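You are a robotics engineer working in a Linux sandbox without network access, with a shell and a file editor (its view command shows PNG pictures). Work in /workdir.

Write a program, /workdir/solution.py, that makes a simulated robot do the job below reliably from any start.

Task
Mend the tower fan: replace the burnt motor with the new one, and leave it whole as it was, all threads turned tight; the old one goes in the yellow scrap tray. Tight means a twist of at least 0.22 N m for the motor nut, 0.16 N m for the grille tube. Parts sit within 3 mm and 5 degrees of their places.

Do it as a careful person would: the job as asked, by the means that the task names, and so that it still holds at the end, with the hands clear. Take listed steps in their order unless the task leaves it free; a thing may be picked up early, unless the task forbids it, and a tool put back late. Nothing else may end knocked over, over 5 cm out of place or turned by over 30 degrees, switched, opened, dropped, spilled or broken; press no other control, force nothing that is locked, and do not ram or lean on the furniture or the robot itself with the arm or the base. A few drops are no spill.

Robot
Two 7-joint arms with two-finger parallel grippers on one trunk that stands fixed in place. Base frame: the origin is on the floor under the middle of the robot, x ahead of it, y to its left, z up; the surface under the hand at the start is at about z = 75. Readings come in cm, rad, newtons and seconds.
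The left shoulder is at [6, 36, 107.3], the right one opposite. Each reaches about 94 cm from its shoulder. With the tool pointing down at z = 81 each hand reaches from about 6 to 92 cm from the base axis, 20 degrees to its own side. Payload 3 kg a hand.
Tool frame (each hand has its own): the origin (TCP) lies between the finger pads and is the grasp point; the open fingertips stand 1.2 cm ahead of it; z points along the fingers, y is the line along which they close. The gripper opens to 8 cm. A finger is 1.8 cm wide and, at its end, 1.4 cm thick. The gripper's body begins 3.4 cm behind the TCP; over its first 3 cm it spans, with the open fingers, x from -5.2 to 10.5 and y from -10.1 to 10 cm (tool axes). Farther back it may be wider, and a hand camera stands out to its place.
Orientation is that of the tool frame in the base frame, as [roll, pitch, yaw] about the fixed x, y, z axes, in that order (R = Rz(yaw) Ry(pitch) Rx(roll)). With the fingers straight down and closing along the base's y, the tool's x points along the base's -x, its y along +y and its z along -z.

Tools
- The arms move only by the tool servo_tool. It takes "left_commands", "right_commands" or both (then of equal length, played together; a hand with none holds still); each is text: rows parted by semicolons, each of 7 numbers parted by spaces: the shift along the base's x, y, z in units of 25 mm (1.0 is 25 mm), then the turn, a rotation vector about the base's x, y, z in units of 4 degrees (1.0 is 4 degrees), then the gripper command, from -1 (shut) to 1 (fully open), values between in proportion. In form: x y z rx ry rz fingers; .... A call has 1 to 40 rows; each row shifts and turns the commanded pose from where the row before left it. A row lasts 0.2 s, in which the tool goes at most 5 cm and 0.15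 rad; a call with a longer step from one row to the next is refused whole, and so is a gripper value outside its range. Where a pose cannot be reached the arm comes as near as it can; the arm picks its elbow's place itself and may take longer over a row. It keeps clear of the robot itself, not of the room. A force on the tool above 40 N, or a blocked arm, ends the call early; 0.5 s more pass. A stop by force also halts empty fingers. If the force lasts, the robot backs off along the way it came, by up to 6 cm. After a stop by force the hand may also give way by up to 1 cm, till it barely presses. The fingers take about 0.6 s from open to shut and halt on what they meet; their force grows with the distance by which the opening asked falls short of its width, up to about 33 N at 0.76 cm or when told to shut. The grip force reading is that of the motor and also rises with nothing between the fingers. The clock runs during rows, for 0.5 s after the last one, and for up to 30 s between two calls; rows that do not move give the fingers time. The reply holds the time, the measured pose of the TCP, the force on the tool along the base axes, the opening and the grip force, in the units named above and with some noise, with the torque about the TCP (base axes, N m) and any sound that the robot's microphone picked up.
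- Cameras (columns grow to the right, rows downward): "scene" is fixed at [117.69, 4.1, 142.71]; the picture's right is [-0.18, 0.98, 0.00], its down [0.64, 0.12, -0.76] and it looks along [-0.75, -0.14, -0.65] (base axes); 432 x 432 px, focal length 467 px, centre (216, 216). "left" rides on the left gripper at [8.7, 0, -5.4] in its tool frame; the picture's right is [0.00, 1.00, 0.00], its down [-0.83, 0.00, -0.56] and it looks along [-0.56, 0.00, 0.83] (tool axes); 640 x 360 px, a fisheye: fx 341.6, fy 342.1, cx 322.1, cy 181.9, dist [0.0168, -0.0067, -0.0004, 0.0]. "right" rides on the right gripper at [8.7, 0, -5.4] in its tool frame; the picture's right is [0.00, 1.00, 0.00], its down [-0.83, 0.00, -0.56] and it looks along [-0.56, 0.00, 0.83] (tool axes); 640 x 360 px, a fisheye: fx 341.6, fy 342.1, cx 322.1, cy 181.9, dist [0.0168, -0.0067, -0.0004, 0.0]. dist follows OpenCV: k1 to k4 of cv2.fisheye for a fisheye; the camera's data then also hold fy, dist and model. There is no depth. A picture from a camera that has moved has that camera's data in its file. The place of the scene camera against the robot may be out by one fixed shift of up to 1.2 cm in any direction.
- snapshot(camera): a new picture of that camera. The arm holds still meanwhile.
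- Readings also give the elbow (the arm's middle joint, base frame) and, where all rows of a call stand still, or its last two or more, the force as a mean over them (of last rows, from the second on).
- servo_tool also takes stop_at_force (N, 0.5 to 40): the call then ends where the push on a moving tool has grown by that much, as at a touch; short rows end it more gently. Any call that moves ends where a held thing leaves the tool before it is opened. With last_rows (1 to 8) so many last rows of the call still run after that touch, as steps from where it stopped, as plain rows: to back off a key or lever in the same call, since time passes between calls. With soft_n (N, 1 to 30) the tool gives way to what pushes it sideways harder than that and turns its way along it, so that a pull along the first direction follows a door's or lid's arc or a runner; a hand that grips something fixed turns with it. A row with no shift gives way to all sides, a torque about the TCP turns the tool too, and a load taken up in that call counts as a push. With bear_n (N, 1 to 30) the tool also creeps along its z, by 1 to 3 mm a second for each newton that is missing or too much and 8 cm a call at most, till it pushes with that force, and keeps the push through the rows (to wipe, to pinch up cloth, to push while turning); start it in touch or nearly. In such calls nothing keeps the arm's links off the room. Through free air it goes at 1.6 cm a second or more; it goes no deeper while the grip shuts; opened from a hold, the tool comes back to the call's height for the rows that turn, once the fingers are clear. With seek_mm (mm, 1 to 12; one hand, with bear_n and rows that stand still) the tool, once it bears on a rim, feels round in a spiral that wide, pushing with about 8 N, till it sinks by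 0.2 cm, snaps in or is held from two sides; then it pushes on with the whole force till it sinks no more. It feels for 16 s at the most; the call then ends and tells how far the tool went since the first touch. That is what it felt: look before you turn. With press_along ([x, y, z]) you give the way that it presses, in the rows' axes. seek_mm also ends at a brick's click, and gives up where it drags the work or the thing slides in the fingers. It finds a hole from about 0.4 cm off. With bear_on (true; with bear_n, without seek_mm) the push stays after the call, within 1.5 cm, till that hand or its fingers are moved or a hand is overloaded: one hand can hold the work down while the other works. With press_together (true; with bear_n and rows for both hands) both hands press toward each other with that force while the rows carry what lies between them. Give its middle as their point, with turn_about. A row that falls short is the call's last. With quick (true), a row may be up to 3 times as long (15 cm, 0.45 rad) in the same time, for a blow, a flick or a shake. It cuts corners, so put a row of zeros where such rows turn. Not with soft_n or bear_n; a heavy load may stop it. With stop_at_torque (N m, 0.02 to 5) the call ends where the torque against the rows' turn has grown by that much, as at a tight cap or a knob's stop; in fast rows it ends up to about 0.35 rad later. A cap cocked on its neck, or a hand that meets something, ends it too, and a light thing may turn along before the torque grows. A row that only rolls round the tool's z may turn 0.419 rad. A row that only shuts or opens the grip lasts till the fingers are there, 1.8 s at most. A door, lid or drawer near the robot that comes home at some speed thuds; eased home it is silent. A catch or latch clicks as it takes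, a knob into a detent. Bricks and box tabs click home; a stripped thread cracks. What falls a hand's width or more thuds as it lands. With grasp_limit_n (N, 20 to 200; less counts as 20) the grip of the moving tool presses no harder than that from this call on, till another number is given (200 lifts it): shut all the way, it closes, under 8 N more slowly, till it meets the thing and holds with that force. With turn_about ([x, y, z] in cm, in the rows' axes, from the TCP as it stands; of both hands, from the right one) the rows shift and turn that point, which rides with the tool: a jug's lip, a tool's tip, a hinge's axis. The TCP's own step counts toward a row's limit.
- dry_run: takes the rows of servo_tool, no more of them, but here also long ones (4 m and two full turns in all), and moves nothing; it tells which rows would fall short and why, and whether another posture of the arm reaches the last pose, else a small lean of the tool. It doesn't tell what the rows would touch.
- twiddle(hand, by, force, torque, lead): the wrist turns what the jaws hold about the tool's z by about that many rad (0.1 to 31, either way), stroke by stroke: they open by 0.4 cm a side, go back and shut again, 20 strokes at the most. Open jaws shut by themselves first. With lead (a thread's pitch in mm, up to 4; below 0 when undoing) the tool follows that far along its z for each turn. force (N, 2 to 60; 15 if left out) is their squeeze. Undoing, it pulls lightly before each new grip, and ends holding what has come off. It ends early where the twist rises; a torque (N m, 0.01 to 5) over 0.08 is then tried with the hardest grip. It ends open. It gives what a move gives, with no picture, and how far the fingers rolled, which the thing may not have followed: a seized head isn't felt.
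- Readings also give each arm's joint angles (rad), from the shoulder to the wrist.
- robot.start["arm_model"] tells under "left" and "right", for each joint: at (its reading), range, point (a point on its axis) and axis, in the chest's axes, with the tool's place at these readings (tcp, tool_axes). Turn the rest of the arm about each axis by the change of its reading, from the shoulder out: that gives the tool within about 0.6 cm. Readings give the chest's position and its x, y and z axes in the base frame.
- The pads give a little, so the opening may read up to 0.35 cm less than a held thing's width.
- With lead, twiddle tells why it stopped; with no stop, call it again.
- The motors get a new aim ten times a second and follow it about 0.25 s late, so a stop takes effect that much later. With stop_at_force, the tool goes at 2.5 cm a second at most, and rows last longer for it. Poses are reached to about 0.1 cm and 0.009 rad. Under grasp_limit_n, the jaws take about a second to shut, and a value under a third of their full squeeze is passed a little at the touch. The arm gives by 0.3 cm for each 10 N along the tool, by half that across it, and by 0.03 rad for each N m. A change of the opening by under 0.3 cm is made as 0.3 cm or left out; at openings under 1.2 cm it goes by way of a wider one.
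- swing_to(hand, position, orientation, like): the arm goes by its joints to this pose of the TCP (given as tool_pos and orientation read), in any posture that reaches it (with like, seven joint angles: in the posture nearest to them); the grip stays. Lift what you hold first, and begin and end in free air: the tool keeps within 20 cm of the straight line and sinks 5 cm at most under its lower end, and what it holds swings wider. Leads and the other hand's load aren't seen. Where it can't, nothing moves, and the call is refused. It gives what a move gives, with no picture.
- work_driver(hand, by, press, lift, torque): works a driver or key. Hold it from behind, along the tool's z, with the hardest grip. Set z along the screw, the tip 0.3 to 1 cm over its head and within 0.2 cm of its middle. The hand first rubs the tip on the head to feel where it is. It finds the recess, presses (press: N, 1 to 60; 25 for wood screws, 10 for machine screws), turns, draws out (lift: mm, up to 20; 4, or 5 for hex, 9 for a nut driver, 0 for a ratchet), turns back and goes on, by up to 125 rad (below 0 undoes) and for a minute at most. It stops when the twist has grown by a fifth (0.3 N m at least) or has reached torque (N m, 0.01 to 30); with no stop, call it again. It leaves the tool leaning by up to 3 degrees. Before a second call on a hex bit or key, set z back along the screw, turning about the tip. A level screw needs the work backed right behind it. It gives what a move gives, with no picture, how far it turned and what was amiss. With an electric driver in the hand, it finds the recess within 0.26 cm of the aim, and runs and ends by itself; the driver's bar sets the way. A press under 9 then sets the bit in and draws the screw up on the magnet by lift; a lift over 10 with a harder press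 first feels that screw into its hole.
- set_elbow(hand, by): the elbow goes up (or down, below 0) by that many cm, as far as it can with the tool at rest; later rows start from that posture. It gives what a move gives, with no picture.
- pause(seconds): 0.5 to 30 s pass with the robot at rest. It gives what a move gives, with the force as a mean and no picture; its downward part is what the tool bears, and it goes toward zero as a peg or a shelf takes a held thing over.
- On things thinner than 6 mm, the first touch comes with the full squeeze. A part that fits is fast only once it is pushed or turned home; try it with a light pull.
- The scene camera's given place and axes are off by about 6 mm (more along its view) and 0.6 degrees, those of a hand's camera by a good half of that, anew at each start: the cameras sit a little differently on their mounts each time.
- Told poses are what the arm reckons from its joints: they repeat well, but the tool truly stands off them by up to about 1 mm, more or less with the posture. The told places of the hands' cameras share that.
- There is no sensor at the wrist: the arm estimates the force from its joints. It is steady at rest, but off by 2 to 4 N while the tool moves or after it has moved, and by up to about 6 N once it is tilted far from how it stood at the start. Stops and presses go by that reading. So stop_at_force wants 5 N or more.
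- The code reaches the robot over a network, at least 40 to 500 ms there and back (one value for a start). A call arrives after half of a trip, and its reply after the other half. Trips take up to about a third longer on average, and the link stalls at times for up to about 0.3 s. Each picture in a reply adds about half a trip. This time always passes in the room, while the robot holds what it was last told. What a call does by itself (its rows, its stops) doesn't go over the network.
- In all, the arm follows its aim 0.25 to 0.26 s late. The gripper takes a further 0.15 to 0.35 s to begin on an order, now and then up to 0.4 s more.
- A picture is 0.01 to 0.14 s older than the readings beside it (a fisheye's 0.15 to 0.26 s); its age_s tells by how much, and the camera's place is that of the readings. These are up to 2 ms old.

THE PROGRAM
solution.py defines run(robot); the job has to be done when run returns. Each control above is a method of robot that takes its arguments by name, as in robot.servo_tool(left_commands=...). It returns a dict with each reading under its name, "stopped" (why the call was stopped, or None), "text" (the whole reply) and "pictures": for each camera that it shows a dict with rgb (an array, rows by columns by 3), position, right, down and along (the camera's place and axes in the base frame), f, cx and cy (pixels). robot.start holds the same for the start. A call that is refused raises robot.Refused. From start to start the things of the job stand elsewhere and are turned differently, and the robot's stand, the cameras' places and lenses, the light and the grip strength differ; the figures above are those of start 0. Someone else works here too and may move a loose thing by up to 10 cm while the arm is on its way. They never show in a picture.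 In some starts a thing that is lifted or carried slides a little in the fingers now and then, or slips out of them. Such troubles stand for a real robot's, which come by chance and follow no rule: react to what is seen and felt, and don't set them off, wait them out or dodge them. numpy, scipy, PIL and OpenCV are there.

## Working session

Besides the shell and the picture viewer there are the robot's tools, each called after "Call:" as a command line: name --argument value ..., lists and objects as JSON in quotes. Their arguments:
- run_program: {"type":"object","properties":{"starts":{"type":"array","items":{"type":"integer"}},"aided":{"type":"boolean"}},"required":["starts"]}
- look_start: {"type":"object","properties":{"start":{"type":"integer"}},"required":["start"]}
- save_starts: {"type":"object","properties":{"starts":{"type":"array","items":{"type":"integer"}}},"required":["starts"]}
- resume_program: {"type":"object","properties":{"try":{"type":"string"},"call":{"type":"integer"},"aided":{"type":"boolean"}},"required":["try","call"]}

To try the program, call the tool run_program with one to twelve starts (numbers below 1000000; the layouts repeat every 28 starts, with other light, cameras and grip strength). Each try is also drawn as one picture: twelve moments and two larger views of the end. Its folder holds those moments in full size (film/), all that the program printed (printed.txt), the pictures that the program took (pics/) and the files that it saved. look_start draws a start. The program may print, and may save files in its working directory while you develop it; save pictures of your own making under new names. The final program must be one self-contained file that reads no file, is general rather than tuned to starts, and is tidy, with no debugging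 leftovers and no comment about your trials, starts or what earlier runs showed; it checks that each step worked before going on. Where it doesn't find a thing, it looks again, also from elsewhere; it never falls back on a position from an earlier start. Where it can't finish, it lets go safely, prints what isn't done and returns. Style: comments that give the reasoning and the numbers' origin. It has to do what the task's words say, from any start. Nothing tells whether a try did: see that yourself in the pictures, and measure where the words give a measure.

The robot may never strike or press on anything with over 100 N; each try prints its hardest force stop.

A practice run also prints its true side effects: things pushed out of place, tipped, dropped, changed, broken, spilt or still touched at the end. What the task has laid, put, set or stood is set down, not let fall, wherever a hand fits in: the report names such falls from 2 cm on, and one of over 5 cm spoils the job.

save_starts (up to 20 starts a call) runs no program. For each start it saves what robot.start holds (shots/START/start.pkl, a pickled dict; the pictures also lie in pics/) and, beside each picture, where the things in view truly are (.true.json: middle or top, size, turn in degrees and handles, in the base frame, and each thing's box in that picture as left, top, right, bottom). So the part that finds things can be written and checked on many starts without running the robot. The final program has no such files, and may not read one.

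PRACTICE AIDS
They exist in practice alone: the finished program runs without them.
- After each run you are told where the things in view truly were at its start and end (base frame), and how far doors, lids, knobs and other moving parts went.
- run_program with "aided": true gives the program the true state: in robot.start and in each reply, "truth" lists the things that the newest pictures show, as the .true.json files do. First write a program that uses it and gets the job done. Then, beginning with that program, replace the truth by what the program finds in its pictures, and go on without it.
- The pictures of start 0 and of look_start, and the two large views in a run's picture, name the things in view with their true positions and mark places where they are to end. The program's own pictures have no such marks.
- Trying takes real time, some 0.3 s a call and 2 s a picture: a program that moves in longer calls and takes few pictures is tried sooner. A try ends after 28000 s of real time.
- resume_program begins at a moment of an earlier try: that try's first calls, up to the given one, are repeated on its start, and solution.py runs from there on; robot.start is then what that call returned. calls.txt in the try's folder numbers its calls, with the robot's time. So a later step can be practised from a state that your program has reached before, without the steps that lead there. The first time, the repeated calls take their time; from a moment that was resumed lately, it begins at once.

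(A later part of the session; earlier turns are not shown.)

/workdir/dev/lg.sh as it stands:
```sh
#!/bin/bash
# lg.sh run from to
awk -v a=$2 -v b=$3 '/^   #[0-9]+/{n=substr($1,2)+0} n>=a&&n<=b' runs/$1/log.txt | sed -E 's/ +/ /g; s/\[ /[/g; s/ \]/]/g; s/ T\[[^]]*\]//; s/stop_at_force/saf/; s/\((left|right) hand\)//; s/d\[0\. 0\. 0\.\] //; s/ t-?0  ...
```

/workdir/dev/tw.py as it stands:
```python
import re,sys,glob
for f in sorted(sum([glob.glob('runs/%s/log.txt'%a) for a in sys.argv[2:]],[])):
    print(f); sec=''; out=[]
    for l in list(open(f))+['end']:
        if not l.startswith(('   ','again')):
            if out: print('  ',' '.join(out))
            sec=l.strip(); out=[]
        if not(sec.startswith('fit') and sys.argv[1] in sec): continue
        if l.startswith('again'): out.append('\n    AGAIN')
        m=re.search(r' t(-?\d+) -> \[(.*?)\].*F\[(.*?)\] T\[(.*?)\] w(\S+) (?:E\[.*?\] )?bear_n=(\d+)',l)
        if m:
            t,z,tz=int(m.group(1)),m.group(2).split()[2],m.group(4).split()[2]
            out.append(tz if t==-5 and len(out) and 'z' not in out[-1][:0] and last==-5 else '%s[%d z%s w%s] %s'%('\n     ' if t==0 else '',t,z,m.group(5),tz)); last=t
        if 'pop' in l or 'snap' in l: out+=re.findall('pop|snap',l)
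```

Call:
run_program --starts '[124,125,126,127,128,129,130,131,132,133,134,135]'

```text
start 124: the program ran to its end; ended at 659 s after 327 calls; force stops 0; side effects: none; picture: runs/044_start124/film.png
truly, at the start (base frame, cm): tower fan base middle [74.6, 8.4, 77.0], turned -57.0 degrees; new motor middle [64.9, 13.6, 77.4], turned -34.0 degrees; blower drum middle [74.6, 8.4, 86.5], turned -57.0 degrees; grille tube middle [74.6, 8.4, 84.2], turned -57.0 degrees; top cap middle [74.6, 8.4, 91.5], turned -57.0 degrees; yellow scrap tray top [54.7, -5.3, 75.4], turned -142.0 degrees; yellow scrap tray middle [54.7, -5.3, 76.7], turned -142.0 degrees
truly, at the end (base frame, cm): tower fan base middle [74.9, 8.7, 77.0], turned -67.0 degrees; blower drum middle [74.9, 8.7, 86.5], turned -62.0 degrees; grille tube middle [74.9, 8.7, 84.2], turned 69.0 degrees; top cap middle [74.9, 8.7, 91.5], turned 69.0 degrees; burnt motor middle [54.9, -5.2, 77.8], turned -75.0 degrees; yellow scrap tray top [54.7, -5.3, 75.4], turned -142.0 degrees
[172] again: the motor sleeve has been moved
[326] The fan is mended.
[327] REAL 997 s, cpu 18 s, calls 327, pics 60

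start 125: the program ran to its end; ended at 686 s after 325 calls; force stops 0; side effects: none; picture: runs/044_start125/film.png
truly, at the start (base frame, cm): tower fan base middle [66.1, 15.8, 77.0], turned -137.0 degrees; new motor middle [76.4, 27.1, 77.4], turned -55.0 degrees; blower drum middle [66.1, 15.8, 86.5], turned -137.0 degrees; grille tube middle [66.1, 15.8, 84.2], turned -137.0 degrees; top cap middle [66.1, 15.8, 91.5], turned -137.0 degrees; yellow scrap tray top [75.4, -4.5, 75.4], turned -129.0 degrees
truly, at the end (base frame, cm): tower fan base middle [66.4, 15.2, 77.0], turned -146.0 degrees; blower drum middle [66.4, 15.2, 86.5], turned -145.0 degrees; grille tube middle [66.4, 15.2, 84.2], turned 21.0 degrees; top cap middle [66.4, 15.2, 91.5], turned 16.0 degrees; burnt motor middle [74.4, -3.4, 77.8], turned -163.0 degrees; yellow scrap tray top [75.4, -4.5, 75.4], turned -129.0 degrees
[324] The fan is mended.
[325] REAL 1052 s, cpu 18 s, calls 325, pics 59

start 126: the program ran to its end; ended at 448 s after 223 calls; force stops 0; side effects: none; picture: runs/044_start126/film.png
truly, at the start (base frame, cm): tower fan base middle [62.5, -15.6, 77.0], turned 170.0 degrees; new motor middle [52.1, -12.0, 77.4], turned 75.0 degrees; blower drum middle [62.5, -15.6, 86.5], turned 170.0 degrees; grille tube middle [62.5, -15.6, 84.2], turned 170.0 degrees; top cap middle [62.5, -15.6, 91.5], turned 170.0 degrees; yellow scrap tray top [54.8, 3.7, 75.4], turned -102.0 degrees; tower fan leaflet middle [67.0, -36.7, 88.3], turned 169.0 degrees; yellow scrap tray middle [54.8, 3.7, 76.7], turned -102.0 degrees
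truly, at the end (base frame, cm): tower fan base middle [62.6, -16.1, 77.0], turned 172.0 degrees; new motor middle [62.6, -16.1, 80.0], turned 68.0 degrees; blower drum middle [78.1, -12.0, 80.1], turned 139.0 degrees; motor nut middle [62.6, -16.1, 80.2], turned -32.0 degrees; grille tube middle [70.1, 0.1, 81.6], turned 5.0 degrees; top cap middle [70.1, 0.1, 88.9], turned 6.0 degrees; burnt motor middle [54.7, 3.6, 77.8], turned 161.0 degrees; yellow scrap tray top [54.8, 3.7, 75.4], turned -102.0 degrees; tower fan leaflet middle [67.0, -36.7, 88.3], turned 169.0 degrees; yellow scrap tray middle [54.8, 3.7, 76.7], turned -102.0 degrees
[174] again: the motor sleeve was not where it was expected
[222] Not done: fitting the motor nut, and all that follows it (Unfinished('the arm has met something')).
[223] The hand could not be drawn back (Unfinished('the arm has met something')).
[223] REAL 646 s, cpu 17 s, calls 223, pics 48

start 127: the program ran to its end; ended at 655 s after 322 calls; force stops 0; side effects: none; picture: runs/044_start127/film.png
truly, at the start (base frame, cm): tower fan base middle [75.0, -14.1, 77.0], turned -120.0 degrees; new motor middle [59.6, -3.0, 77.4], turned -131.0 degrees; blower drum middle [75.0, -14.1, 86.5], turned -120.0 degrees; grille tube middle [75.0, -14.1, 84.2], turned -120.0 degrees; top cap middle [75.0, -14.1, 91.5], turned -120.0 degrees; yellow scrap tray top [46.5, -12.4, 75.4], turned -163.0 degrees; tower fan leaflet middle [73.2, -40.3, 88.3], turned 178.0 degrees; yellow scrap tray middle [46.5, -12.4, 76.7], turned -163.0 degrees
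truly, at the end (base frame, cm): tower fan base middle [75.2, -14.1, 77.0], turned -129.0 degrees; new motor middle [75.2, -14.1, 80.0], turned -110.0 degrees; blower drum middle [75.2, -14.1, 86.5], turned -126.0 degrees; grille tube middle [75.2, -14.1, 84.2], turned 70.0 degrees; top cap middle [75.2, -14.1, 91.5], turned 69.0 degrees; burnt motor middle [47.2, -12.3, 77.8], turned -47.0 degrees; yellow scrap tray top [46.5, -12.4, 75.4], turned -163.0 degrees; yellow scrap tray middle [46.5, -12.4, 76.7], turned -163.0 degrees
[321] The fan is mended.
[322] REAL 943 s, cpu 18 s, calls 322, pics 59

start 128: the program ran to its end; ended at 819 s after 418 calls; force stops 0; side effects: none; picture: runs/044_start128/film.png
truly, at the start (base frame, cm): tower fan base middle [78.0, -2.5, 77.0], turned -122.0 degrees; new motor middle [77.2, 9.4, 77.4], turned 179.0 degrees; blower drum middle [78.0, -2.5, 86.5], turned -122.0 degrees; grille tube middle [78.0, -2.5, 84.2], turned -122.0 degrees; top cap middle [78.0, -2.5, 91.5], turned -122.0 degrees; yellow scrap tray top [71.9, -23.9, 75.4], turned -72.0 degrees; yellow scrap tray middle [71.9, -23.9, 76.7], turned -72.0 degrees
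truly, at the end (base frame, cm): tower fan base middle [78.0, -2.4, 77.0], turned -140.0 degrees; new motor middle [78.0, -2.4, 80.0], turned 77.0 degrees; blower drum middle [78.0, -2.4, 86.5], turned -127.0 degrees; motor nut middle [78.0, -2.4, 79.6], turned 48.0 degrees; grille tube middle [78.0, -2.4, 84.2], turned 30.0 degrees; top cap middle [78.0, -2.4, 91.5], turned 30.0 degrees; burnt motor middle [72.0, -23.6, 76.6], turned -80.0 degrees; yellow scrap tray top [71.8, -23.9, 75.4], turned -72.0 degrees
[9] bringing the fan within reach
[166] again: it slipped out of the fingers
[341] again: it slipped out of the fingers
[399] putting the fan back in its place
[417] The fan is mended.
[418] REAL 1220 s, cpu 36 s, calls 418, pics 79

start 129: the program ran to its end; ended at 859 s after 369 calls; force stops 0; side effects: none; picture: runs/044_start129/film.png
truly, at the start (base frame, cm): tower fan base middle [78.9, 16.0, 77.0], turned -57.0 degrees; new motor middle [69.3, -3.7, 77.4], turned 57.0 degrees; blower drum middle [78.9, 16.0, 86.5], turned -57.0 degrees; grille tube middle [78.9, 16.0, 84.2], turned -57.0 degrees; top cap middle [78.9, 16.0, 91.5], turned -57.0 degrees; yellow scrap tray top [86.7, -7.3, 75.4], turned 88.0 degrees
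truly, at the end (base frame, cm): tower fan base middle [79.6, 16.1, 77.0], turned -64.0 degrees; blower drum middle [79.6, 16.1, 86.5], turned -61.0 degrees; grille tube middle [79.6, 16.1, 84.2], turned 86.0 degrees; top cap middle [79.6, 16.1, 91.5], turned 85.0 degrees; burnt motor middle [85.5, -9.1, 76.6], turned 94.0 degrees; yellow scrap tray top [86.9, -7.3, 75.4], turned 88.0 degrees
[171] again: it slipped out of the fingers
[368] The fan is mended.
[369] REAL 1161 s, cpu 28 s, calls 369, pics 71

start 130: the program ran to its end; ended at 619 s after 342 calls; force stops 0; side effects: none; picture: runs/044_start130/film.png
truly, at the start (base frame, cm): tower fan base middle [73.7, 17.1, 77.0], turned -120.0 degrees; new motor middle [64.3, 3.9, 77.4], turned -88.0 degrees; blower drum middle [73.7, 17.1, 86.5], turned -120.0 degrees; grille tube middle [73.7, 17.1, 84.2], turned -120.0 degrees; top cap middle [73.7, 17.1, 91.5], turned -120.0 degrees; yellow scrap tray top [78.7, -1.4, 75.4], turned -119.0 degrees; yellow scrap tray middle [78.7, -1.4, 76.7], turned -119.0 degrees
truly, at the end (base frame, cm): tower fan base middle [73.5, 17.3, 77.0], turned -129.0 degrees; blower drum middle [73.5, 17.3, 86.5], turned -126.0 degrees; grille tube middle [73.5, 17.3, 84.2], turned -12.0 degrees; top cap middle [73.5, 17.3, 91.5], turned -13.0 degrees; burnt motor middle [78.6, -1.5, 77.8], turned -130.0 degrees; yellow scrap tray top [78.7, -1.4, 75.4], turned -119.0 degrees
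[341] The fan is mended.
[342] REAL 944 s, cpu 19 s, calls 342, pics 64

start 131: the program ran to its end; ended at 678 s after 352 calls; force stops 0; side effects: none; picture: runs/044_start131/film.png
truly, at the start (base frame, cm): tower fan base middle [70.1, 6.5, 77.0], turned -76.0 degrees; new motor middle [68.8, -5.5, 77.4], turned 50.0 degrees; blower drum middle [70.1, 6.5, 86.5], turned -76.0 degrees; grille tube middle [70.1, 6.5, 84.2], turned -76.0 degrees; top cap middle [70.1, 6.5, 91.5], turned -76.0 degrees; yellow scrap tray top [75.8, -18.3, 75.4], turned -73.0 degrees
truly, at the end (base frame, cm): tower fan base middle [71.1, 7.3, 77.0], turned -81.0 degrees; blower drum middle [71.1, 7.3, 86.5], turned -77.0 degrees; grille tube middle [71.1, 7.3, 84.2], turned 50.0 degrees; top cap middle [71.1, 7.3, 91.5], turned 50.0 degrees; burnt motor middle [75.7, -18.3, 77.8], turned -48.0 degrees; yellow scrap tray top [75.8, -18.3, 75.4], turned -73.0 degrees
[351] The fan is mended.
[352] REAL 1040 s, cpu 21 s, calls 352, pics 69

start 132: the program ran to its end; ended at 703 s after 349 calls; force stops 0; side effects: none; picture: runs/044_start132/film.png
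truly, at the start (base frame, cm): tower fan base middle [82.5, 29.3, 77.0], turned -5.0 degrees; new motor middle [75.5, 14.1, 77.4], turned -64.0 degrees; blower drum middle [82.5, 29.3, 86.5], turned -5.0 degrees; grille tube middle [82.5, 29.3, 84.2], turned -5.0 degrees; top cap middle [82.5, 29.3, 91.5], turned -5.0 degrees; yellow scrap tray top [81.6, -4.1, 75.4], turned -101.0 degrees; yellow scrap tray middle [81.6, -4.1, 76.7], turned -101.0 degrees
truly, at the end (base frame, cm): tower fan base middle [82.5, 28.4, 77.0], turned -45.0 degrees; blower drum middle [82.5, 28.4, 86.5], turned -39.0 degrees; grille tube middle [82.5, 28.4, 84.2], turned 158.0 degrees; top cap middle [82.5, 28.4, 91.5], turned 158.0 degrees; burnt motor middle [79.6, -3.3, 77.8], turned -9.0 degrees; yellow scrap tray top [81.6, -4.1, 75.4], turned -101.0 degrees
[348] The fan is mended.
[349] REAL 1015 s, cpu 19 s, calls 349, pics 64

start 133: the program ran to its end; ended at 708 s after 355 calls; force stops 0; side effects: none; picture: runs/044_start133/film.png
truly, at the start (base frame, cm): tower fan base middle [75.6, 5.7, 77.0], turned -139.0 degrees; new motor middle [62.8, -11.2, 77.4], turned 63.0 degrees; blower drum middle [75.6, 5.7, 86.5], turned -139.0 degrees; grille tube middle [75.6, 5.7, 84.2], turned -139.0 degrees; top cap middle [75.6, 5.7, 91.5], turned -139.0 degrees; yellow scrap tray top [74.4, -15.1, 75.4], turned -88.0 degrees
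truly, at the end (base frame, cm): tower fan base middle [75.6, 5.7, 77.0], turned -152.0 degrees; blower drum middle [75.6, 5.8, 86.5], turned -148.0 degrees; grille tube middle [75.6, 5.7, 84.2], turned 31.0 degrees; top cap middle [75.6, 5.7, 91.5], turned 31.0 degrees; burnt motor middle [74.5, -15.0, 77.8], turned 76.0 degrees; yellow scrap tray top [74.4, -15.1, 75.4], turned -88.0 degrees
[165] again: the burnt motor was not where it was expected
[354] The fan is mended.
[355] REAL 1029 s, cpu 24 s, calls 355, pics 69

start 134: the program ran to its end; ended at 840 s after 373 calls; force stops 0; side effects: none; picture: runs/044_start134/film.png
truly, at the start (base frame, cm): tower fan base middle [77.8, -13.0, 77.0], turned -123.0 degrees; new motor middle [46.0, 6.7, 77.4], turned -112.0 degrees; blower drum middle [77.8, -13.0, 86.5], turned -123.0 degrees; grille tube middle [77.8, -13.0, 84.2], turned -123.0 degrees; top cap middle [77.8, -13.0, 91.5], turned -123.0 degrees; yellow scrap tray top [60.2, 2.2, 75.4], turned -117.0 degrees; tower fan leaflet middle [72.9, -41.2, 88.3], turned 178.0 degrees
truly, at the end (base frame, cm): tower fan base middle [78.4, -12.7, 77.0], turned -131.0 degrees; new motor middle [78.4, -12.7, 80.0], turned -92.0 degrees; blower drum middle [78.4, -12.7, 86.5], turned -130.0 degrees; grille tube middle [78.4, -12.7, 84.2], turned 29.0 degrees; top cap middle [78.4, -12.7, 91.5], turned 29.0 degrees; burnt motor middle [60.2, 2.3, 77.8], turned -145.0 degrees; yellow scrap tray top [60.2, 2.2, 75.4], turned -117.0 degrees
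[156] again: the new motor has been moved
[167] again: it slipped out of the fingers
[372] The fan is mended.
[373] REAL 1156 s, cpu 30 s, calls 373, pics 71

start 135: the program ran to its end; ended at 767 s after 371 calls; force stops 0; side effects: none; picture: runs/044_start135/film.png
truly, at the start (base frame, cm): tower fan base middle [76.4, 15.3, 77.0], turned -30.0 degrees; new motor middle [88.9, 8.4, 77.4], turned -36.0 degrees; blower drum middle [76.4, 15.3, 86.5], turned -30.0 degrees; grille tube middle [76.4, 15.3, 84.2], turned -30.0 degrees; top cap middle [76.4, 15.3, 91.5], turned -30.0 degrees; yellow scrap tray top [82.8, -8.6, 75.4], turned -82.0 degrees; yellow scrap tray middle [82.8, -8.6, 76.7], turned -82.0 degrees
truly, at the end (base frame, cm): tower fan base middle [77.3, 15.8, 77.0], turned -29.0 degrees; blower drum middle [77.2, 15.9, 86.5], turned -26.0 degrees; grille tube middle [77.3, 15.8, 84.2], turned 119.0 degrees; top cap middle [77.3, 15.8, 91.5], turned 116.0 degrees; burnt motor middle [82.5, -8.4, 77.8], turned -43.0 degrees; yellow scrap tray top [82.8, -8.6, 75.4], turned -82.0 degrees
[370] The fan is mended.
[371] REAL 1110 s, cpu 25 s, calls 371, pics 73
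```

```bash
cd /workdir; dev/lg.sh 044_start126 208 224 330; python3 dev/tw.py nut 044_start132 044_start128; python3 dev/tw.py tube 044_start132 044_start128; grep -h "swing\|SET EL" runs/044*/log.txt
```

```text
 #208 423s(2) r n3 d[-0.03 0.01 0.] -> [62.47 -15.45 86.34] y20.1 l-0.2 F[0.7 0.7 0.5] w4.39 E[28 -35 131] 
 #209 425s(2) r n6 d[-0.03 0.01 -1.2] -> [62.36 -15.41 85.14] y20.1 l-0.2 F[0.9 -0.2 2.9] w4.39 E[29 -35 131] saf=6 
 #210 427s(3) r n6 d[0.08 -0.03 -2.1] -> [62.49 -15.4 83.04] y20.1 l-0.2 F[1.7 0.2 0.5] w4.39 E[30 -35 130] saf=6 
 #211 428s(1) r n2 d[-0.05 -0.04 -0.1] -> [62.39 -15.47 82.94] y20.1 l-0.2 F[0.2 -0.8 0.5] w4.39 E[30 -35 130] saf=6 
 #212 432s(5) r n17 d[0.05 0.03 -2.3] -> [62.43 -15.52 80.98] y20.1 l-0.1 F[1.4 -0.3 1.] w4.39 E[31 -35 129] saf=6 stopped in row 15 : FORCE
 #213 433s(2) r n1 -> [62.43 -15.53 80.99] y20.1 l-0.1 F[-0.1 0.5 0.6] w6.19 E[31 -35 129] 
 #214 435s(1) r n6 d[0. 0. 4.41] -> [62.43 -15.46 85.36] y20.1 l-0.1 F[1.4 -0.2 -0.7] w6.19 E[28 -35 131] 
 #215 look 
 sight base [62.54 -16.1 75.] e0.91 c0.99 
 sight motor nut [62.54 -16.13 78.62] e0.85 c0.94 
 #216 437s(1) r n1 -> [62.43 -15.46 85.36] y20.1 l-0.1 F[1.5 -0.2 -0.7] w6.19 E[28 -35 131] 
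 #217 438s(1) r n3 d[0.11 -0.64 0.04] -> [62.56 -16.12 85.42] y20.1 l-0.1 F[0.7 0.3 -0.3] w6.19 E[28 -35 131] 
 #218 look 
 sight base [62.56 -16.09 75.] e0.90 c0.95 
 sight motor nut [62.53 -16.1 78.64] e0.89 c0.93 
 #219 440s(1) r n3 d[-0.03 0.02 -0.02] -> [62.57 -16.13 85.41] y20.1 l0.0 F[1.1 0.6 -2.] w6.19 E[28 -35 131] 
 #220 443s(2) r n10 d[-0.04 0.03 -4.27] -> [62.53 -16.14 81.22] y20.1 l0.1 F[-0.5 -0.5 1.5] w6.19 E[30 -35 129] saf=8 
 #221 444s(1) r n1 -> [62.53 -16.14 81.23] y20.1 l0.0 F[-0.5 -0.7 1.5] w6.19 E[30 -35 129] 
 #222 447s(2) r n10 d[0. 0. 0.5] t184 -> [62.52 -16.02 81.8] y-165.0 l0.5 F[1.1 0.2 0.] w6.19 E[33 -44 124] the right forearm leant on something, up to 19 N|stopped in row 10 : the arm was blocked (forearm on something outside)
Not done: fitting the motor nut, and all that follows it (Unfinished('the arm has met something')).
 #223 448s(1) r n40 d[-19.75 -13.33 32.22] t-178 -> [62.33 -15.84 82.15] y-164.7 l0.5 F[2.1 0.6 -2.2] w6.19 E[32 -44 125] the right forearm leant on something, up to 32 N|stopped in row 2 : the arm was blocked
 swing 41
The hand could not be drawn back (Unfinished('the arm has met something')).
REAL 646 s, cpu 17 s, calls 223, pics 48
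runs/044_start128/log.txt
   
     [0 z81.04 w4.44] 0.1 [-229 z80.94 w4.42] -0.17 
     [0 z81.04 w4.39] 0.01 [-229 z80.94 w4.39] -0.02 
     [0 z80.93 w4.39] 0.16 [-229 z80.78 w4.39] -0.12 
     [0 z80.78 w4.42] 0.2 [-229 z80.62 w4.42] 0.03 
     [0 z80.68 w4.39] -0.21 [-184 z80.57 w4.39] 0.19 [-5 z80.57 w4.39] 0.25 0.32 0.24 0.46
runs/044_start132/log.txt
   
     [0 z81.08 w4.44] -0.17 [-229 z80.99 w4.44] -0.05 
     [0 z80.96 w4.32] -0.28 [-229 z80.89 w4.32] 0.06 
     [0 z80.88 w4.44] 0.06 [-229 z80.76 w4.44] -0.1 
     [0 z80.74 w4.44] -0.03 [-229 z80.64 w4.44] -0.06 
     [0 z80.61 w4.32] 0.05 [-184 z80.51 w4.32] 0.28 [-5 z80.52 w4.32] 0.31 0.45
runs/044_start128/log.txt
   
    AGAIN 
     [0 z90.16 w5.59] -0.1 pop [-255 z89.9 w5.56] 0.03 snap 
     [0 z89.92 w5.64] -0.1 [-255 z89.69 w5.64] -0.04 pop 
     [0 z89.71 w5.62] 0.05 snap [-210 z89.5 w5.61] 0. [-5 z89.49 w5.61] 0.74 0.66 
     [0 z91.43 w5.69] -0.23
runs/044_start132/log.txt
   
     [0 z90.14 w5.60] 0.06 [-255 z90. w5.56] 0.08 pop 
     [0 z89.94 w5.60] -0.11 [-255 z89.8 w5.60] -0.25 snap pop 
     [0 z89.72 w5.64] -0.01 [-210 z89.61 w5.64] 0.02 [-5 z89.58 w5.64] 0. 0.04 0.08 0.1 0.02 snap 0.45 0.7 
     [0 z91.44 w5.72] 0.15
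      swing 41
      swing 43
```

View /workdir/runs/044_start126/film.png

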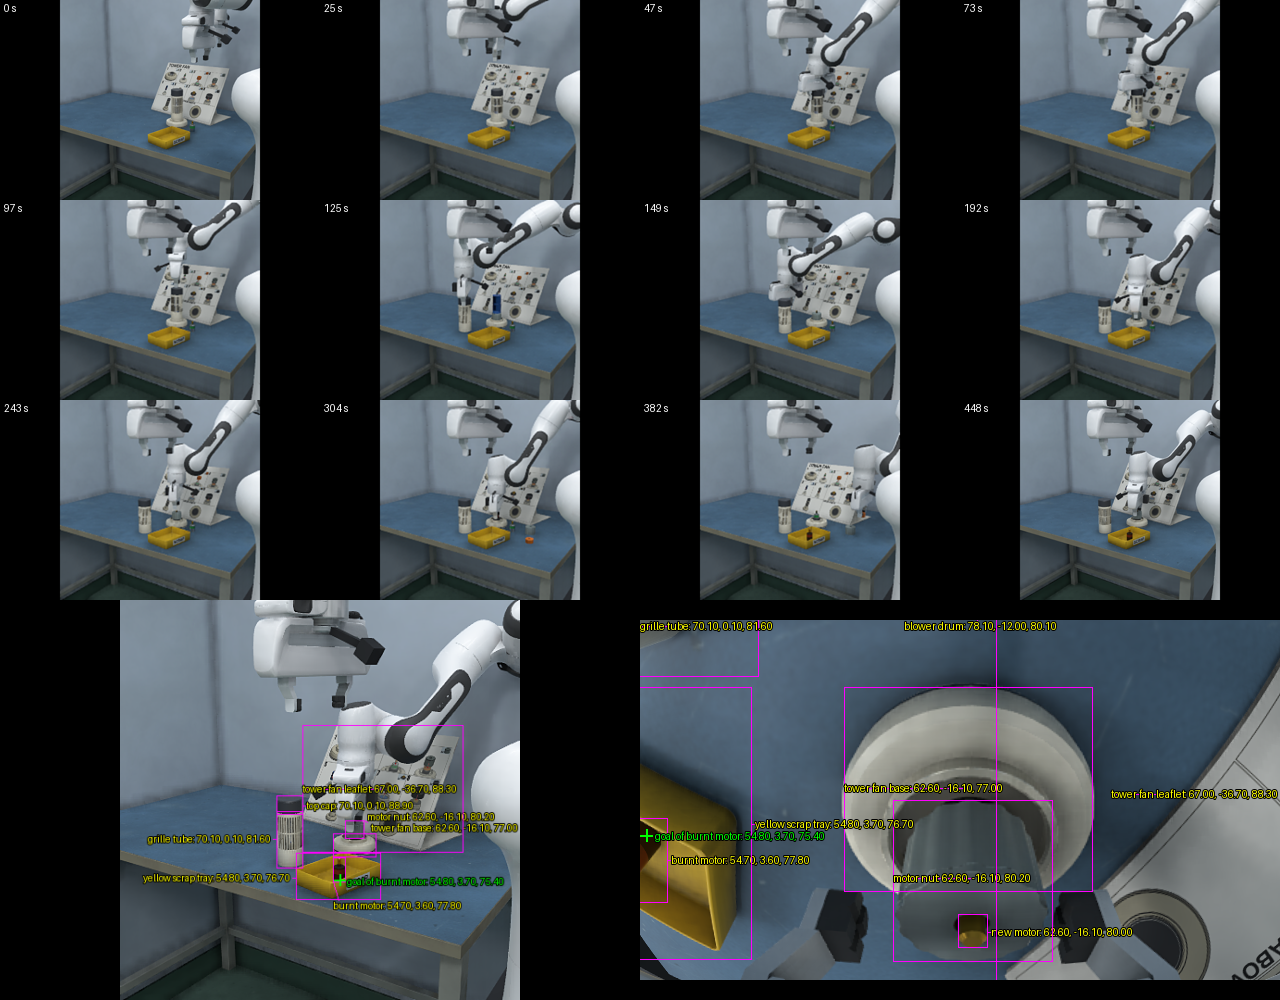

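```bash
cd /workdir && wc -l src/*.py && cat src/00_head.py src/10_parts.py src/30_arm.py
```

```text
   73 src/00_head.py
  161 src/10_parts.py
   95 src/20_view.py
  231 src/25_fit.py
  179 src/30_arm.py
  214 src/40_room.py
  240 src/50_look.py
  649 src/60_job.py
 1842 total
"""Mend the tower fan.

From the bottom up the fan is: base, motor, sleeve, motor nut (threaded), blower drum and grille
tube (threaded).  The bearing plate and the top cap stay on the tube.  One hand takes the parts
off and stands them on the table, swaps the motors and builds the fan up again.  The base is
loose, so the hand presses it on the table while it turns a thread.

Everything is found with the hand cameras and looked at again just before it is touched, after
it is lifted and after it is let go.  Lengths are in cm, angles in degrees, forces in N.
"""
import re
from contextlib import suppress
from dataclasses import dataclass, field, replace
from functools import cached_property
from itertools import product

import cv2
import numpy as np
from scipy.spatial.transform import Rotation

TABLE = 75.0                                # height of the table top, from the robot's description
UP = np.array([0.0, 0.0, 1.0])


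class Unfinished(Exception):
    """The job cannot be taken any further."""


class Mishap(Exception):
    """A step went otherwise than planned; it is begun again from a new look."""


class Cramped(Mishap):
    def __init__(self, part):
        super().__init__(f"the hand has no room at the {part.name}")
        self.part = part


def unit(v):
    v = np.asarray(v, float)
    return v / np.linalg.norm(v, axis=-1, keepdims=True)


def apart(a, b):
    """The level distance between points."""
    return np.linalg.norm(np.asarray(a)[..., :2] - np.asarray(b)[..., :2], axis=-1)


def frame_about(axis):
    """A rotation whose third column is the given axis."""
    x = unit(np.cross([0, 1, 0] if abs(axis[1]) < 0.9 else [1, 0, 0], axis))
    return np.column_stack([x, np.cross(axis, x), axis])


def ring_points(radius, height, angles):
    return np.stack(np.broadcast_arrays(radius * np.cos(angles), radius * np.sin(angles), height), -1)


def circle(count):
    return np.linspace(0, 2 * np.pi, count, endpoint=False)


def grid(*axes):
    return np.stack(np.meshgrid(*axes, indexing="ij"), -1).reshape(-1, len(axes)).astype(float)


def disc_points(centre, radius, step):
    """A level grid of points round a centre."""
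    offsets = step * np.arange(-int(radius / step), int(radius / step) + 1)
    points = grid(offsets, offsets, [0])
    return centre + points[np.linalg.norm(points, axis=1) <= radius]


# ---------------------------------------------------------------- the parts

@dataclass(eq=False)
class Part:
    """A turned part.  Heights count along its axis from its underside."""
    name: str
    bodies: list                                    # convex pieces with a clear outline: (radius, height) rings
    cores: list = field(default_factory=list)       # pieces without one: (radius, from, to)
    wall_marks: list = field(default_factory=list)  # rings where the side shows an edge
    end_marks: list = field(default_factory=list)   # rings where an upper face or the underside does
    bands: list = field(default_factory=list)       # colours of the side: (colour, radius, from, to)
    lids: list = field(default_factory=list)        # colours of upper faces: (colour, radius, height)
    unclear: tuple = (0, 0)                         # heights between which its outline is of no use
    grip: float = 0.0                               # height of the TCP on the part for carrying it
    turning_grip: float = 0.0                       # and for turning it
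    width: float = 0.0                              # what the gripper reads when it holds the part
    seat: float = 0.0                               # height of its underside in the fan, over the table
    pitch: float = 0.0                              # of its thread
    turns: float = 0.0                              # from where the thread takes to its seat
    twist: float = 0.0                              # N m that make it tight, as the task gives them

    @cached_property
    def cylinders(self):
        return [(max(r for r, _ in body), body[0][1], body[-1][1]) for body in self.bodies] + self.cores

    @property
    def radius(self):
        return max(radius for radius, _, _ in self.cylinders)

    @property
    def height(self):
        return max(top for _, _, top in self.cylinders)

    @property
    def body_height(self):
        """Its height without a shaft or a pin."""
        return self.bodies[0][-1][1]

    @property
    def slide_room(self):
        """How far it can slide before its body leaves the fingertips, which stand 1.2 cm ahead of the TCP."""
        return self.body_height - self.grip + 1.3

    def half_height(self, upward):
        """Half of its upright size when its axis has this upward share: 1 standing, 0 lying."""
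        return self.height / 2 * abs(upward) + self.radius * np.sqrt(max(1 - upward ** 2, 0))

    def foot_over(self, spot, axis):
        """Its foot when it rests with this axis and its middle is over this spot on the ground."""
        return spot + self.half_height(axis[2]) * UP - self.height / 2 * axis

    def lowest(self, pose):
        """The point under its middle at the height of its lowest point."""
        return pose.at(self.height / 2) - self.half_height(pose.axis[2]) * UP

    @cached_property
    def patches(self):
        """Sample points of each coloured face: colour, points and outward normals."""
        found = []
        for colour, radius, low, high in self.bands:
            points = np.vstack([ring_points(radius, z, circle(12)) for z in (low, high)])
            found.append((colour, points, unit(points * [1, 1, 0])))
        for colour, radius, height in self.lids:
            found.append((colour, ring_points(radius, height, circle(12)), np.tile(UP, (12, 1))))
        return found


# The profiles are measured on pictures of the parts, to about 0.05 cm.
BASE = Part("base", [[(5.19, 0.6), (5.18, 2.0), (4.95, 2.4)]], cores=[(3.3, 2.4, 3.2), (1.75, 2.4, 4.0)],
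            end_marks=[(2.9, 3.21)], bands=[("cream", 5.2, 1.0, 1.8)], lids=[("cream", 4.6, 2.6)])
CAN, BAND, SHAFT = [(1.21, 0.0), (1.21, 2.93)], [(1.21, 1.6), (1.21, 2.55)], [(0.37, 3.5), (0.37, 4.7)]
# The new motor's can mirrors the table and shows no outline below its green band.
NEW_MOTOR = Part("new motor", [CAN, SHAFT], wall_marks=BAND, end_marks=[(1.21, 2.93)], unclear=(-1, 1.55),
                 bands=[("green", 1.2, 1.85, 2.3), ("brass", 0.37, 3.9, 4.4)], lids=[("steel", 0.9, 2.93)],
                 grip=2.9, width=2.37, seat=2.6)
OLD_MOTOR = Part("burnt motor", [CAN, SHAFT], wall_marks=BAND,
                 bands=[("soot", 1.2, 0.3, 1.2), ("red", 1.2, 1.85, 2.3)], lids=[("burnt", 0.9, 2.93)],
                 grip=2.9, width=2.37, seat=2.6)
SLEEVE = Part("motor sleeve", [[(1.65, 0.0), (1.65, 1.56)]], end_marks=[(1.65, 1.56), (0.46, 1.56), (1.25, 0.0)],
              bands=[("orange", 1.65, 0.3, 1.2)], lids=[("orange", 1.35, 1.56)], grip=1.65, width=3.26, seat=4.3)
NUT = Part("motor nut", [[(2.21, 0.0), (2.21, 3.17)]], end_marks=[(2.21, 3.17), (0.45, 3.17), (1.77, 0.0)],
           bands=[("grey", 2.2, 0.5, 2.6)], lids=[("grey", 1.8, 3.17)],
           grip=2.5, turning_grip=2.5, width=4.37, seat=3.0, pitch=0.2, turns=3.05, twist=0.22)
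DRUM = Part("blower drum", [[(2.03, 0.0), (2.03, 8.6)]], cores=[(0.3, 8.6, 10.3)],
            wall_marks=[(2.03, 1.3), (2.03, 4.67), (2.03, 5.0)], end_marks=[(2.03, 8.6)],
            bands=[("blue", 2.0, 0.6, 3.5), ("blue", 2.0, 5.5, 8.0)], lids=[("pale blue", 1.6, 8.6)],
            grip=7.6, width=4.0, seat=6.4)
# The cap spins on the tube at 0.1 to 0.2 N m, and the pads get past its rim only when the palm lies on it.
# So the turning grip aims 0.5 cm deeper than that and ends at the touch.  The tube is carried by its cap.
TUBE = Part("grille tube", [[(2.81, 0.0), (2.87, 12.33), (2.87, 15.05), (2.65, 15.3)]], wall_marks=[(2.87, 12.33)],
            bands=[("cream", 2.8, 0.9, 2.0), ("cream", 2.8, 11.7, 12.0), ("dark", 2.87, 12.8, 14.6)],
            lids=[("dark", 2.2, 15.3)], unclear=(3.0, 11.4),
            grip=13.8, turning_grip=11.35, width=5.66, seat=2.6, pitch=0.3, turns=2, twist=0.16)

# Colours as logarithms of red/green, blue/green and brightness, each less the table's value: that
# takes out the light and the camera's cast.  Middle and spread are measured on pictures.
COLOURS = {
    "bare table": ((0.02, -0.01, 0.0), (0.055, 0.04, 1.5)),
    "table": ((0.04, -0.02, 0.0), (0.08, 0.05, 1.5)),      # near a thing it takes on some of that thing's hue
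    "floor": ((0.06, -0.27, 0.0), (0.05, 0.04, 1.5)),
    "cream": ((0.27, -0.245, 0.3), (0.055, 0.05, 0.9)),
    "dark": ((0.19, -0.10, -0.6), (0.08, 0.055, 0.55)),
    "grey": ((0.165, -0.165, -0.1), (0.06, 0.05, 0.9)),
    "steel": ((0.22, -0.17, 0.3), (0.08, 0.08, 0.7)),
    "blue": ((-0.42, 0.42, -0.9), (0.3, 0.18, 1.4)),
    "pale blue": ((-0.12, 0.27, -0.35), (0.15, 0.11, 0.9)),
    "green": ((-0.7, -0.6, -0.75), (0.45, 0.3, 1.2)),
    "brass": ((0.38, -1.10, -0.6), (0.17, 0.55, 1.0)),
    "burnt": ((0.56, -0.65, -1.2), (0.15, 0.55, 0.65)),
    "soot": ((0.6, -1.05, -1.55), (0.35, 1.0, 0.6)),
    "red": ((1.0, -0.95, -1.1), (0.32, 0.95, 0.7)),
    "orange": ((0.8, -0.85, -0.3), (0.18, 0.5, 1.0)),
    "yellow": ((0.52, -1.6, -0.3), (0.12, 0.62, 1.1)),
}

TRAY_HALF = np.array([7.5, 5.5])            # the tray's half length and half width
TRAY_HEIGHT, TRAY_WALL, TRAY_FLOOR = 3.5, 0.6, 0.4


@dataclass
class Pose:
    """Where a part is: the middle of its underside, and its axis."""
    foot: np.ndarray
    axis: np.ndarray = field(default_factory=UP.copy)
    perched: bool = False                           # it has dropped on the fan and rests there anyhow

    @cached_property
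    def frame(self):
        return frame_about(self.axis)

    @property
    def tilt(self):
        return np.degrees(np.arccos(np.clip(self.axis[2], -1, 1)))

    @property
    def fallen(self):
        return self.tilt > 45

    @property
    def upset(self):
        return self.fallen or self.perched

    @property
    def heading(self):
        return np.degrees(np.arctan2(self.axis[1], self.axis[0]))

    def at(self, height):
        return self.foot + height * self.axis

    def place(self, local):
        return self.foot + local @ self.frame.T

    def local(self, points):
        return (points - self.foot) @ self.frame

    def nudged(self, change, axes, pivot):
        """The pose after a shift (change[:3]) and a turn about the pivot (change[3:]) along these axes."""
        spin = Rotation.from_rotvec(axes @ change[3:], degrees=True).as_matrix()
        return Pose(pivot + spin @ (self.foot - pivot) + axes @ change[:3], spin @ self.axis, self.perched)


# ---------------------------------------------------------------- the arms

DOWN = np.diag([-1.0, 1.0, -1.0])           # the tool's axes with the fingers straight down
# From the arm model: the wrist joint lies this far back from the TCP and this far off the tool's
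# axis.  It gets 71.9 cm from the shoulder at the most, and is kept just short of that.
WRIST_BACK, WRIST_OFF, STRETCH = 20.7, 8.8, 71.2
# The last joint turns 164 degrees either way from a middle that lies 45 degrees to one side.
ROLL_MIDDLE, ROLL_SPAN = {"left": -45, "right": 45}, 140
GIVE = 0.065                                # a press takes the aim so many cm under the tool for each N (measured)
ROW_SHIFT, ROW_TURN = 2.5, 4.0              # the units of servo_tool's rows


@dataclass
class Tool:
    """A pose of the tool.  Its closing direction stays level; a lean over 0 raises the camera's side."""
    pos: np.ndarray
    yaw: float
    lean: float = 0.0

    @cached_property
    def rot(self):
        yaw, lean = Rotation.from_rotvec([[0, 0, self.yaw], [0, self.lean, 0]], degrees=True).as_matrix()
        return yaw @ DOWN @ lean

    def at_height(self, z):
        return Tool(np.append(self.pos[:2], z), self.yaw, self.lean)

    def raised(self, dz):
        return self.at_height(self.pos[2] + dz)

    def toward(self, other, share):
        return Tool(*(a + share * (b - a) for a, b in
                      [(self.pos, other.pos), (self.yaw, other.yaw), (self.lean, other.lean)]))


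def tool_for(hold, foot, yaw):
    """The tool pose at which a part, held at this pose in the tool frame, stands upright on this foot."""
    lean = np.degrees(np.arctan2(hold.axis[0], -hold.axis[2]))
    return Tool(foot - Tool(foot, yaw, lean).rot @ hold.foot, yaw, lean)


def stood_back(tool):
    """A hand that leans its camera down looks farther out; from this pose it sees what is under the tool."""
    return replace(tool, pos=tool.pos - 0.5 * min(tool.lean, 0) * unit(tool.rot[:, 0] * [1, 1, 0]))


class Arm:
    """One arm with its gripper and its camera."""

    def __init__(self, robot, side):
        self.robot, self.side, self.reply = robot, side, robot.start
        self.shoulder = robot.start["chest position"] + np.array(robot.start["arm_model"][side]["point"][0])
        self.asked_opening = min(self.opening, 8.0)
        self.white = table_colour(robot.start["pictures"][side]["rgb"])
        self.mount_error, self.calibrated = np.zeros(6), False
        self.sag = 0.0                              # how far a press has left its aim under the tool
        self.sounds = []                            # a pop is the cap coming off, a snap is its going home

    def reading(self, name):
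        return np.array(self.reply[f"{self.side}_{name}"], float)

    @property
    def pos(self):
        return self.reading("tool_pos")

    @property
    def rot(self):
        return Rotation.from_euler("xyz", self.reading("orientation")).as_matrix()

    @property
    def opening(self):
        return float(self.reading("grip_width"))

    @property
    def tool(self):
        rot = self.rot
        return self.unwound(Tool(self.pos, *np.degrees(np.arctan2([-rot[0, 1], rot[2, 0]], [rot[1, 1], -rot[2, 2]]))))

    def outward(self, pos):
        return unit((pos - self.shoulder) * [1, 1, 0])

    def heading(self, pos):
        way = self.outward(pos)
        return np.degrees(np.arctan2(way[1], way[0]))

    def middle_yaw(self, pos):
        return self.heading(pos) + ROLL_MIDDLE[self.side]

    def unwound(self, tool):
        """The same pose, with its yaw counted the way the wrist gets there."""
        middle = self.middle_yaw(tool.pos)
        return Tool(tool.pos, middle + (tool.yaw - middle + 180) % 360 - 180, tool.lean)

    def wrist(self, tool):
        along, outward = tool.rot[:, 2], self.outward(tool.pos)
        return tool.pos - WRIST_BACK * along - WRIST_OFF * unit(outward - (outward @ along) * along)

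    def spare_reach(self, tool):
        return STRETCH - np.linalg.norm(self.wrist(tool) - self.shoulder)

    def elbow_swing(self):
        """How far the elbow stands out of the upright plane through the shoulder and the wrist, as an angle."""
        line, elbow = unit(self.wrist(self.tool) - self.shoulder), self.reading("elbow") - self.shoulder
        aside = unit(np.cross(UP, line))
        return np.degrees(np.arctan2(abs(elbow @ aside), elbow @ np.cross(line, aside)))

    def drawn_in(self, tool):
        """The pose, brought nearer to the shoulder if it is out of reach."""
        while self.spare_reach(tool) < 0:
            tool = replace(tool, pos=tool.pos + (self.spare_reach(tool) - 0.02) * self.outward(tool.pos))
        return tool

    def between(self, start, end, share):
        """A pose on the way from start to end.  The way bends in where a turning, leaning hand would not reach."""
        return end if share > 0.9999 else self.drawn_in(start.toward(end, share))

    def view(self, reply):
        return View(reply["pictures"][self.side], self.opening, self.white, self.mount_error)

    def play(self, steps, rests, **options):
        """Run rows of a shift and a rotation vector each; tells whether something stopped them."""
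        if steps and self.sag and "bear_n" not in options:
            steps, self.sag = [np.append(self.sag * UP, np.zeros(3))] + steps, 0.0
        rows = [np.append(step[:3] / ROW_SHIFT, step[3:] / ROW_TURN) for step in steps] + [np.zeros(6)] * rests
        texts = [" ".join(f"{v:.5f}" for v in [*row, self.asked_opening / 4 - 1]) for row in rows]
        for first in range(0, len(texts), 40):
            self.reply = self.robot.servo_tool(**{f"{self.side}_commands": ";".join(texts[first:first + 40])}, **options)
            if "bear_n" in options:
                self.sag = GIVE * options["bear_n"]
            self.sounds += re.findall(r"\b(?:pop|snap)\b", self.reply["text"])
            if self.reply["stopped"]:
                if "left the tool" in self.reply["stopped"]:
                    raise Mishap("it slipped out of the fingers")
                if "blocked" in self.reply["stopped"]:
                    # The links have no force stop, so another try would only press harder.
                    raise Unfinished("the arm has met something")
                return True
        return False

    def go(self, *stops, step=3.5):
        """Through free air from pose to pose, easing in and out of each."""
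        if self.elbow_swing() > 55:
            # Only dodging the other arm swings it so far.  Left out there, it would sweep into things.
            self.reply = self.robot.set_elbow(hand=self.side, by=30)
        here, rot, steps = self.tool, self.rot, []
        for stop in map(self.unwound, stops):
            swing = np.hypot(stop.yaw - here.yaw, stop.lean - here.lean)
            count = int(max(np.linalg.norm(stop.pos - here.pos) / step, swing / 7.5) * 1.3) + 1
            pace = np.minimum(1, 0.4 * np.minimum(np.arange(count) + 1, count - np.arange(count)))
            pos = here.pos
            for share in np.cumsum(pace) / pace.sum():
                tool = self.between(here, stop, share)
                turn = Rotation.from_matrix(tool.rot @ rot.T).as_rotvec(degrees=True)
                pieces = int(max(np.linalg.norm(tool.pos - pos) / 4.5, np.linalg.norm(turn) / 8.2)) + 1
                steps += [np.append(tool.pos - pos, turn) / pieces] * pieces
                pos, rot = tool.pos, tool.rot
            here = stop
        if self.play(steps, 2):
            raise Mishap("the arm was stopped: " + self.reply["stopped"])
        if np.linalg.norm(self.pos - here.pos) > 1:
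            raise Mishap("the arm fell short of its goal")

    def shift(self, by, step=0.5, **options):
        count = int(np.linalg.norm(by) / step) + 1
        return self.play([np.append(by, [0, 0, 0]) / count] * count, 1, **options)

    def lower_to(self, z, step=0.5, force=8):
        """Go straight down; tells whether the tool met something."""
        return self.shift((z - self.pos[2]) * UP, step, stop_at_force=force)

    def spin(self, angle, step, rests=0, **options):
        count = int(abs(angle) / step) + 1
        return self.play([np.append([0, 0, 0], angle * UP) / count] * count, rests, **options)

    def set_opening(self, opening):
        self.asked_opening = min(opening, 8.0)
        self.play([], 1)
```

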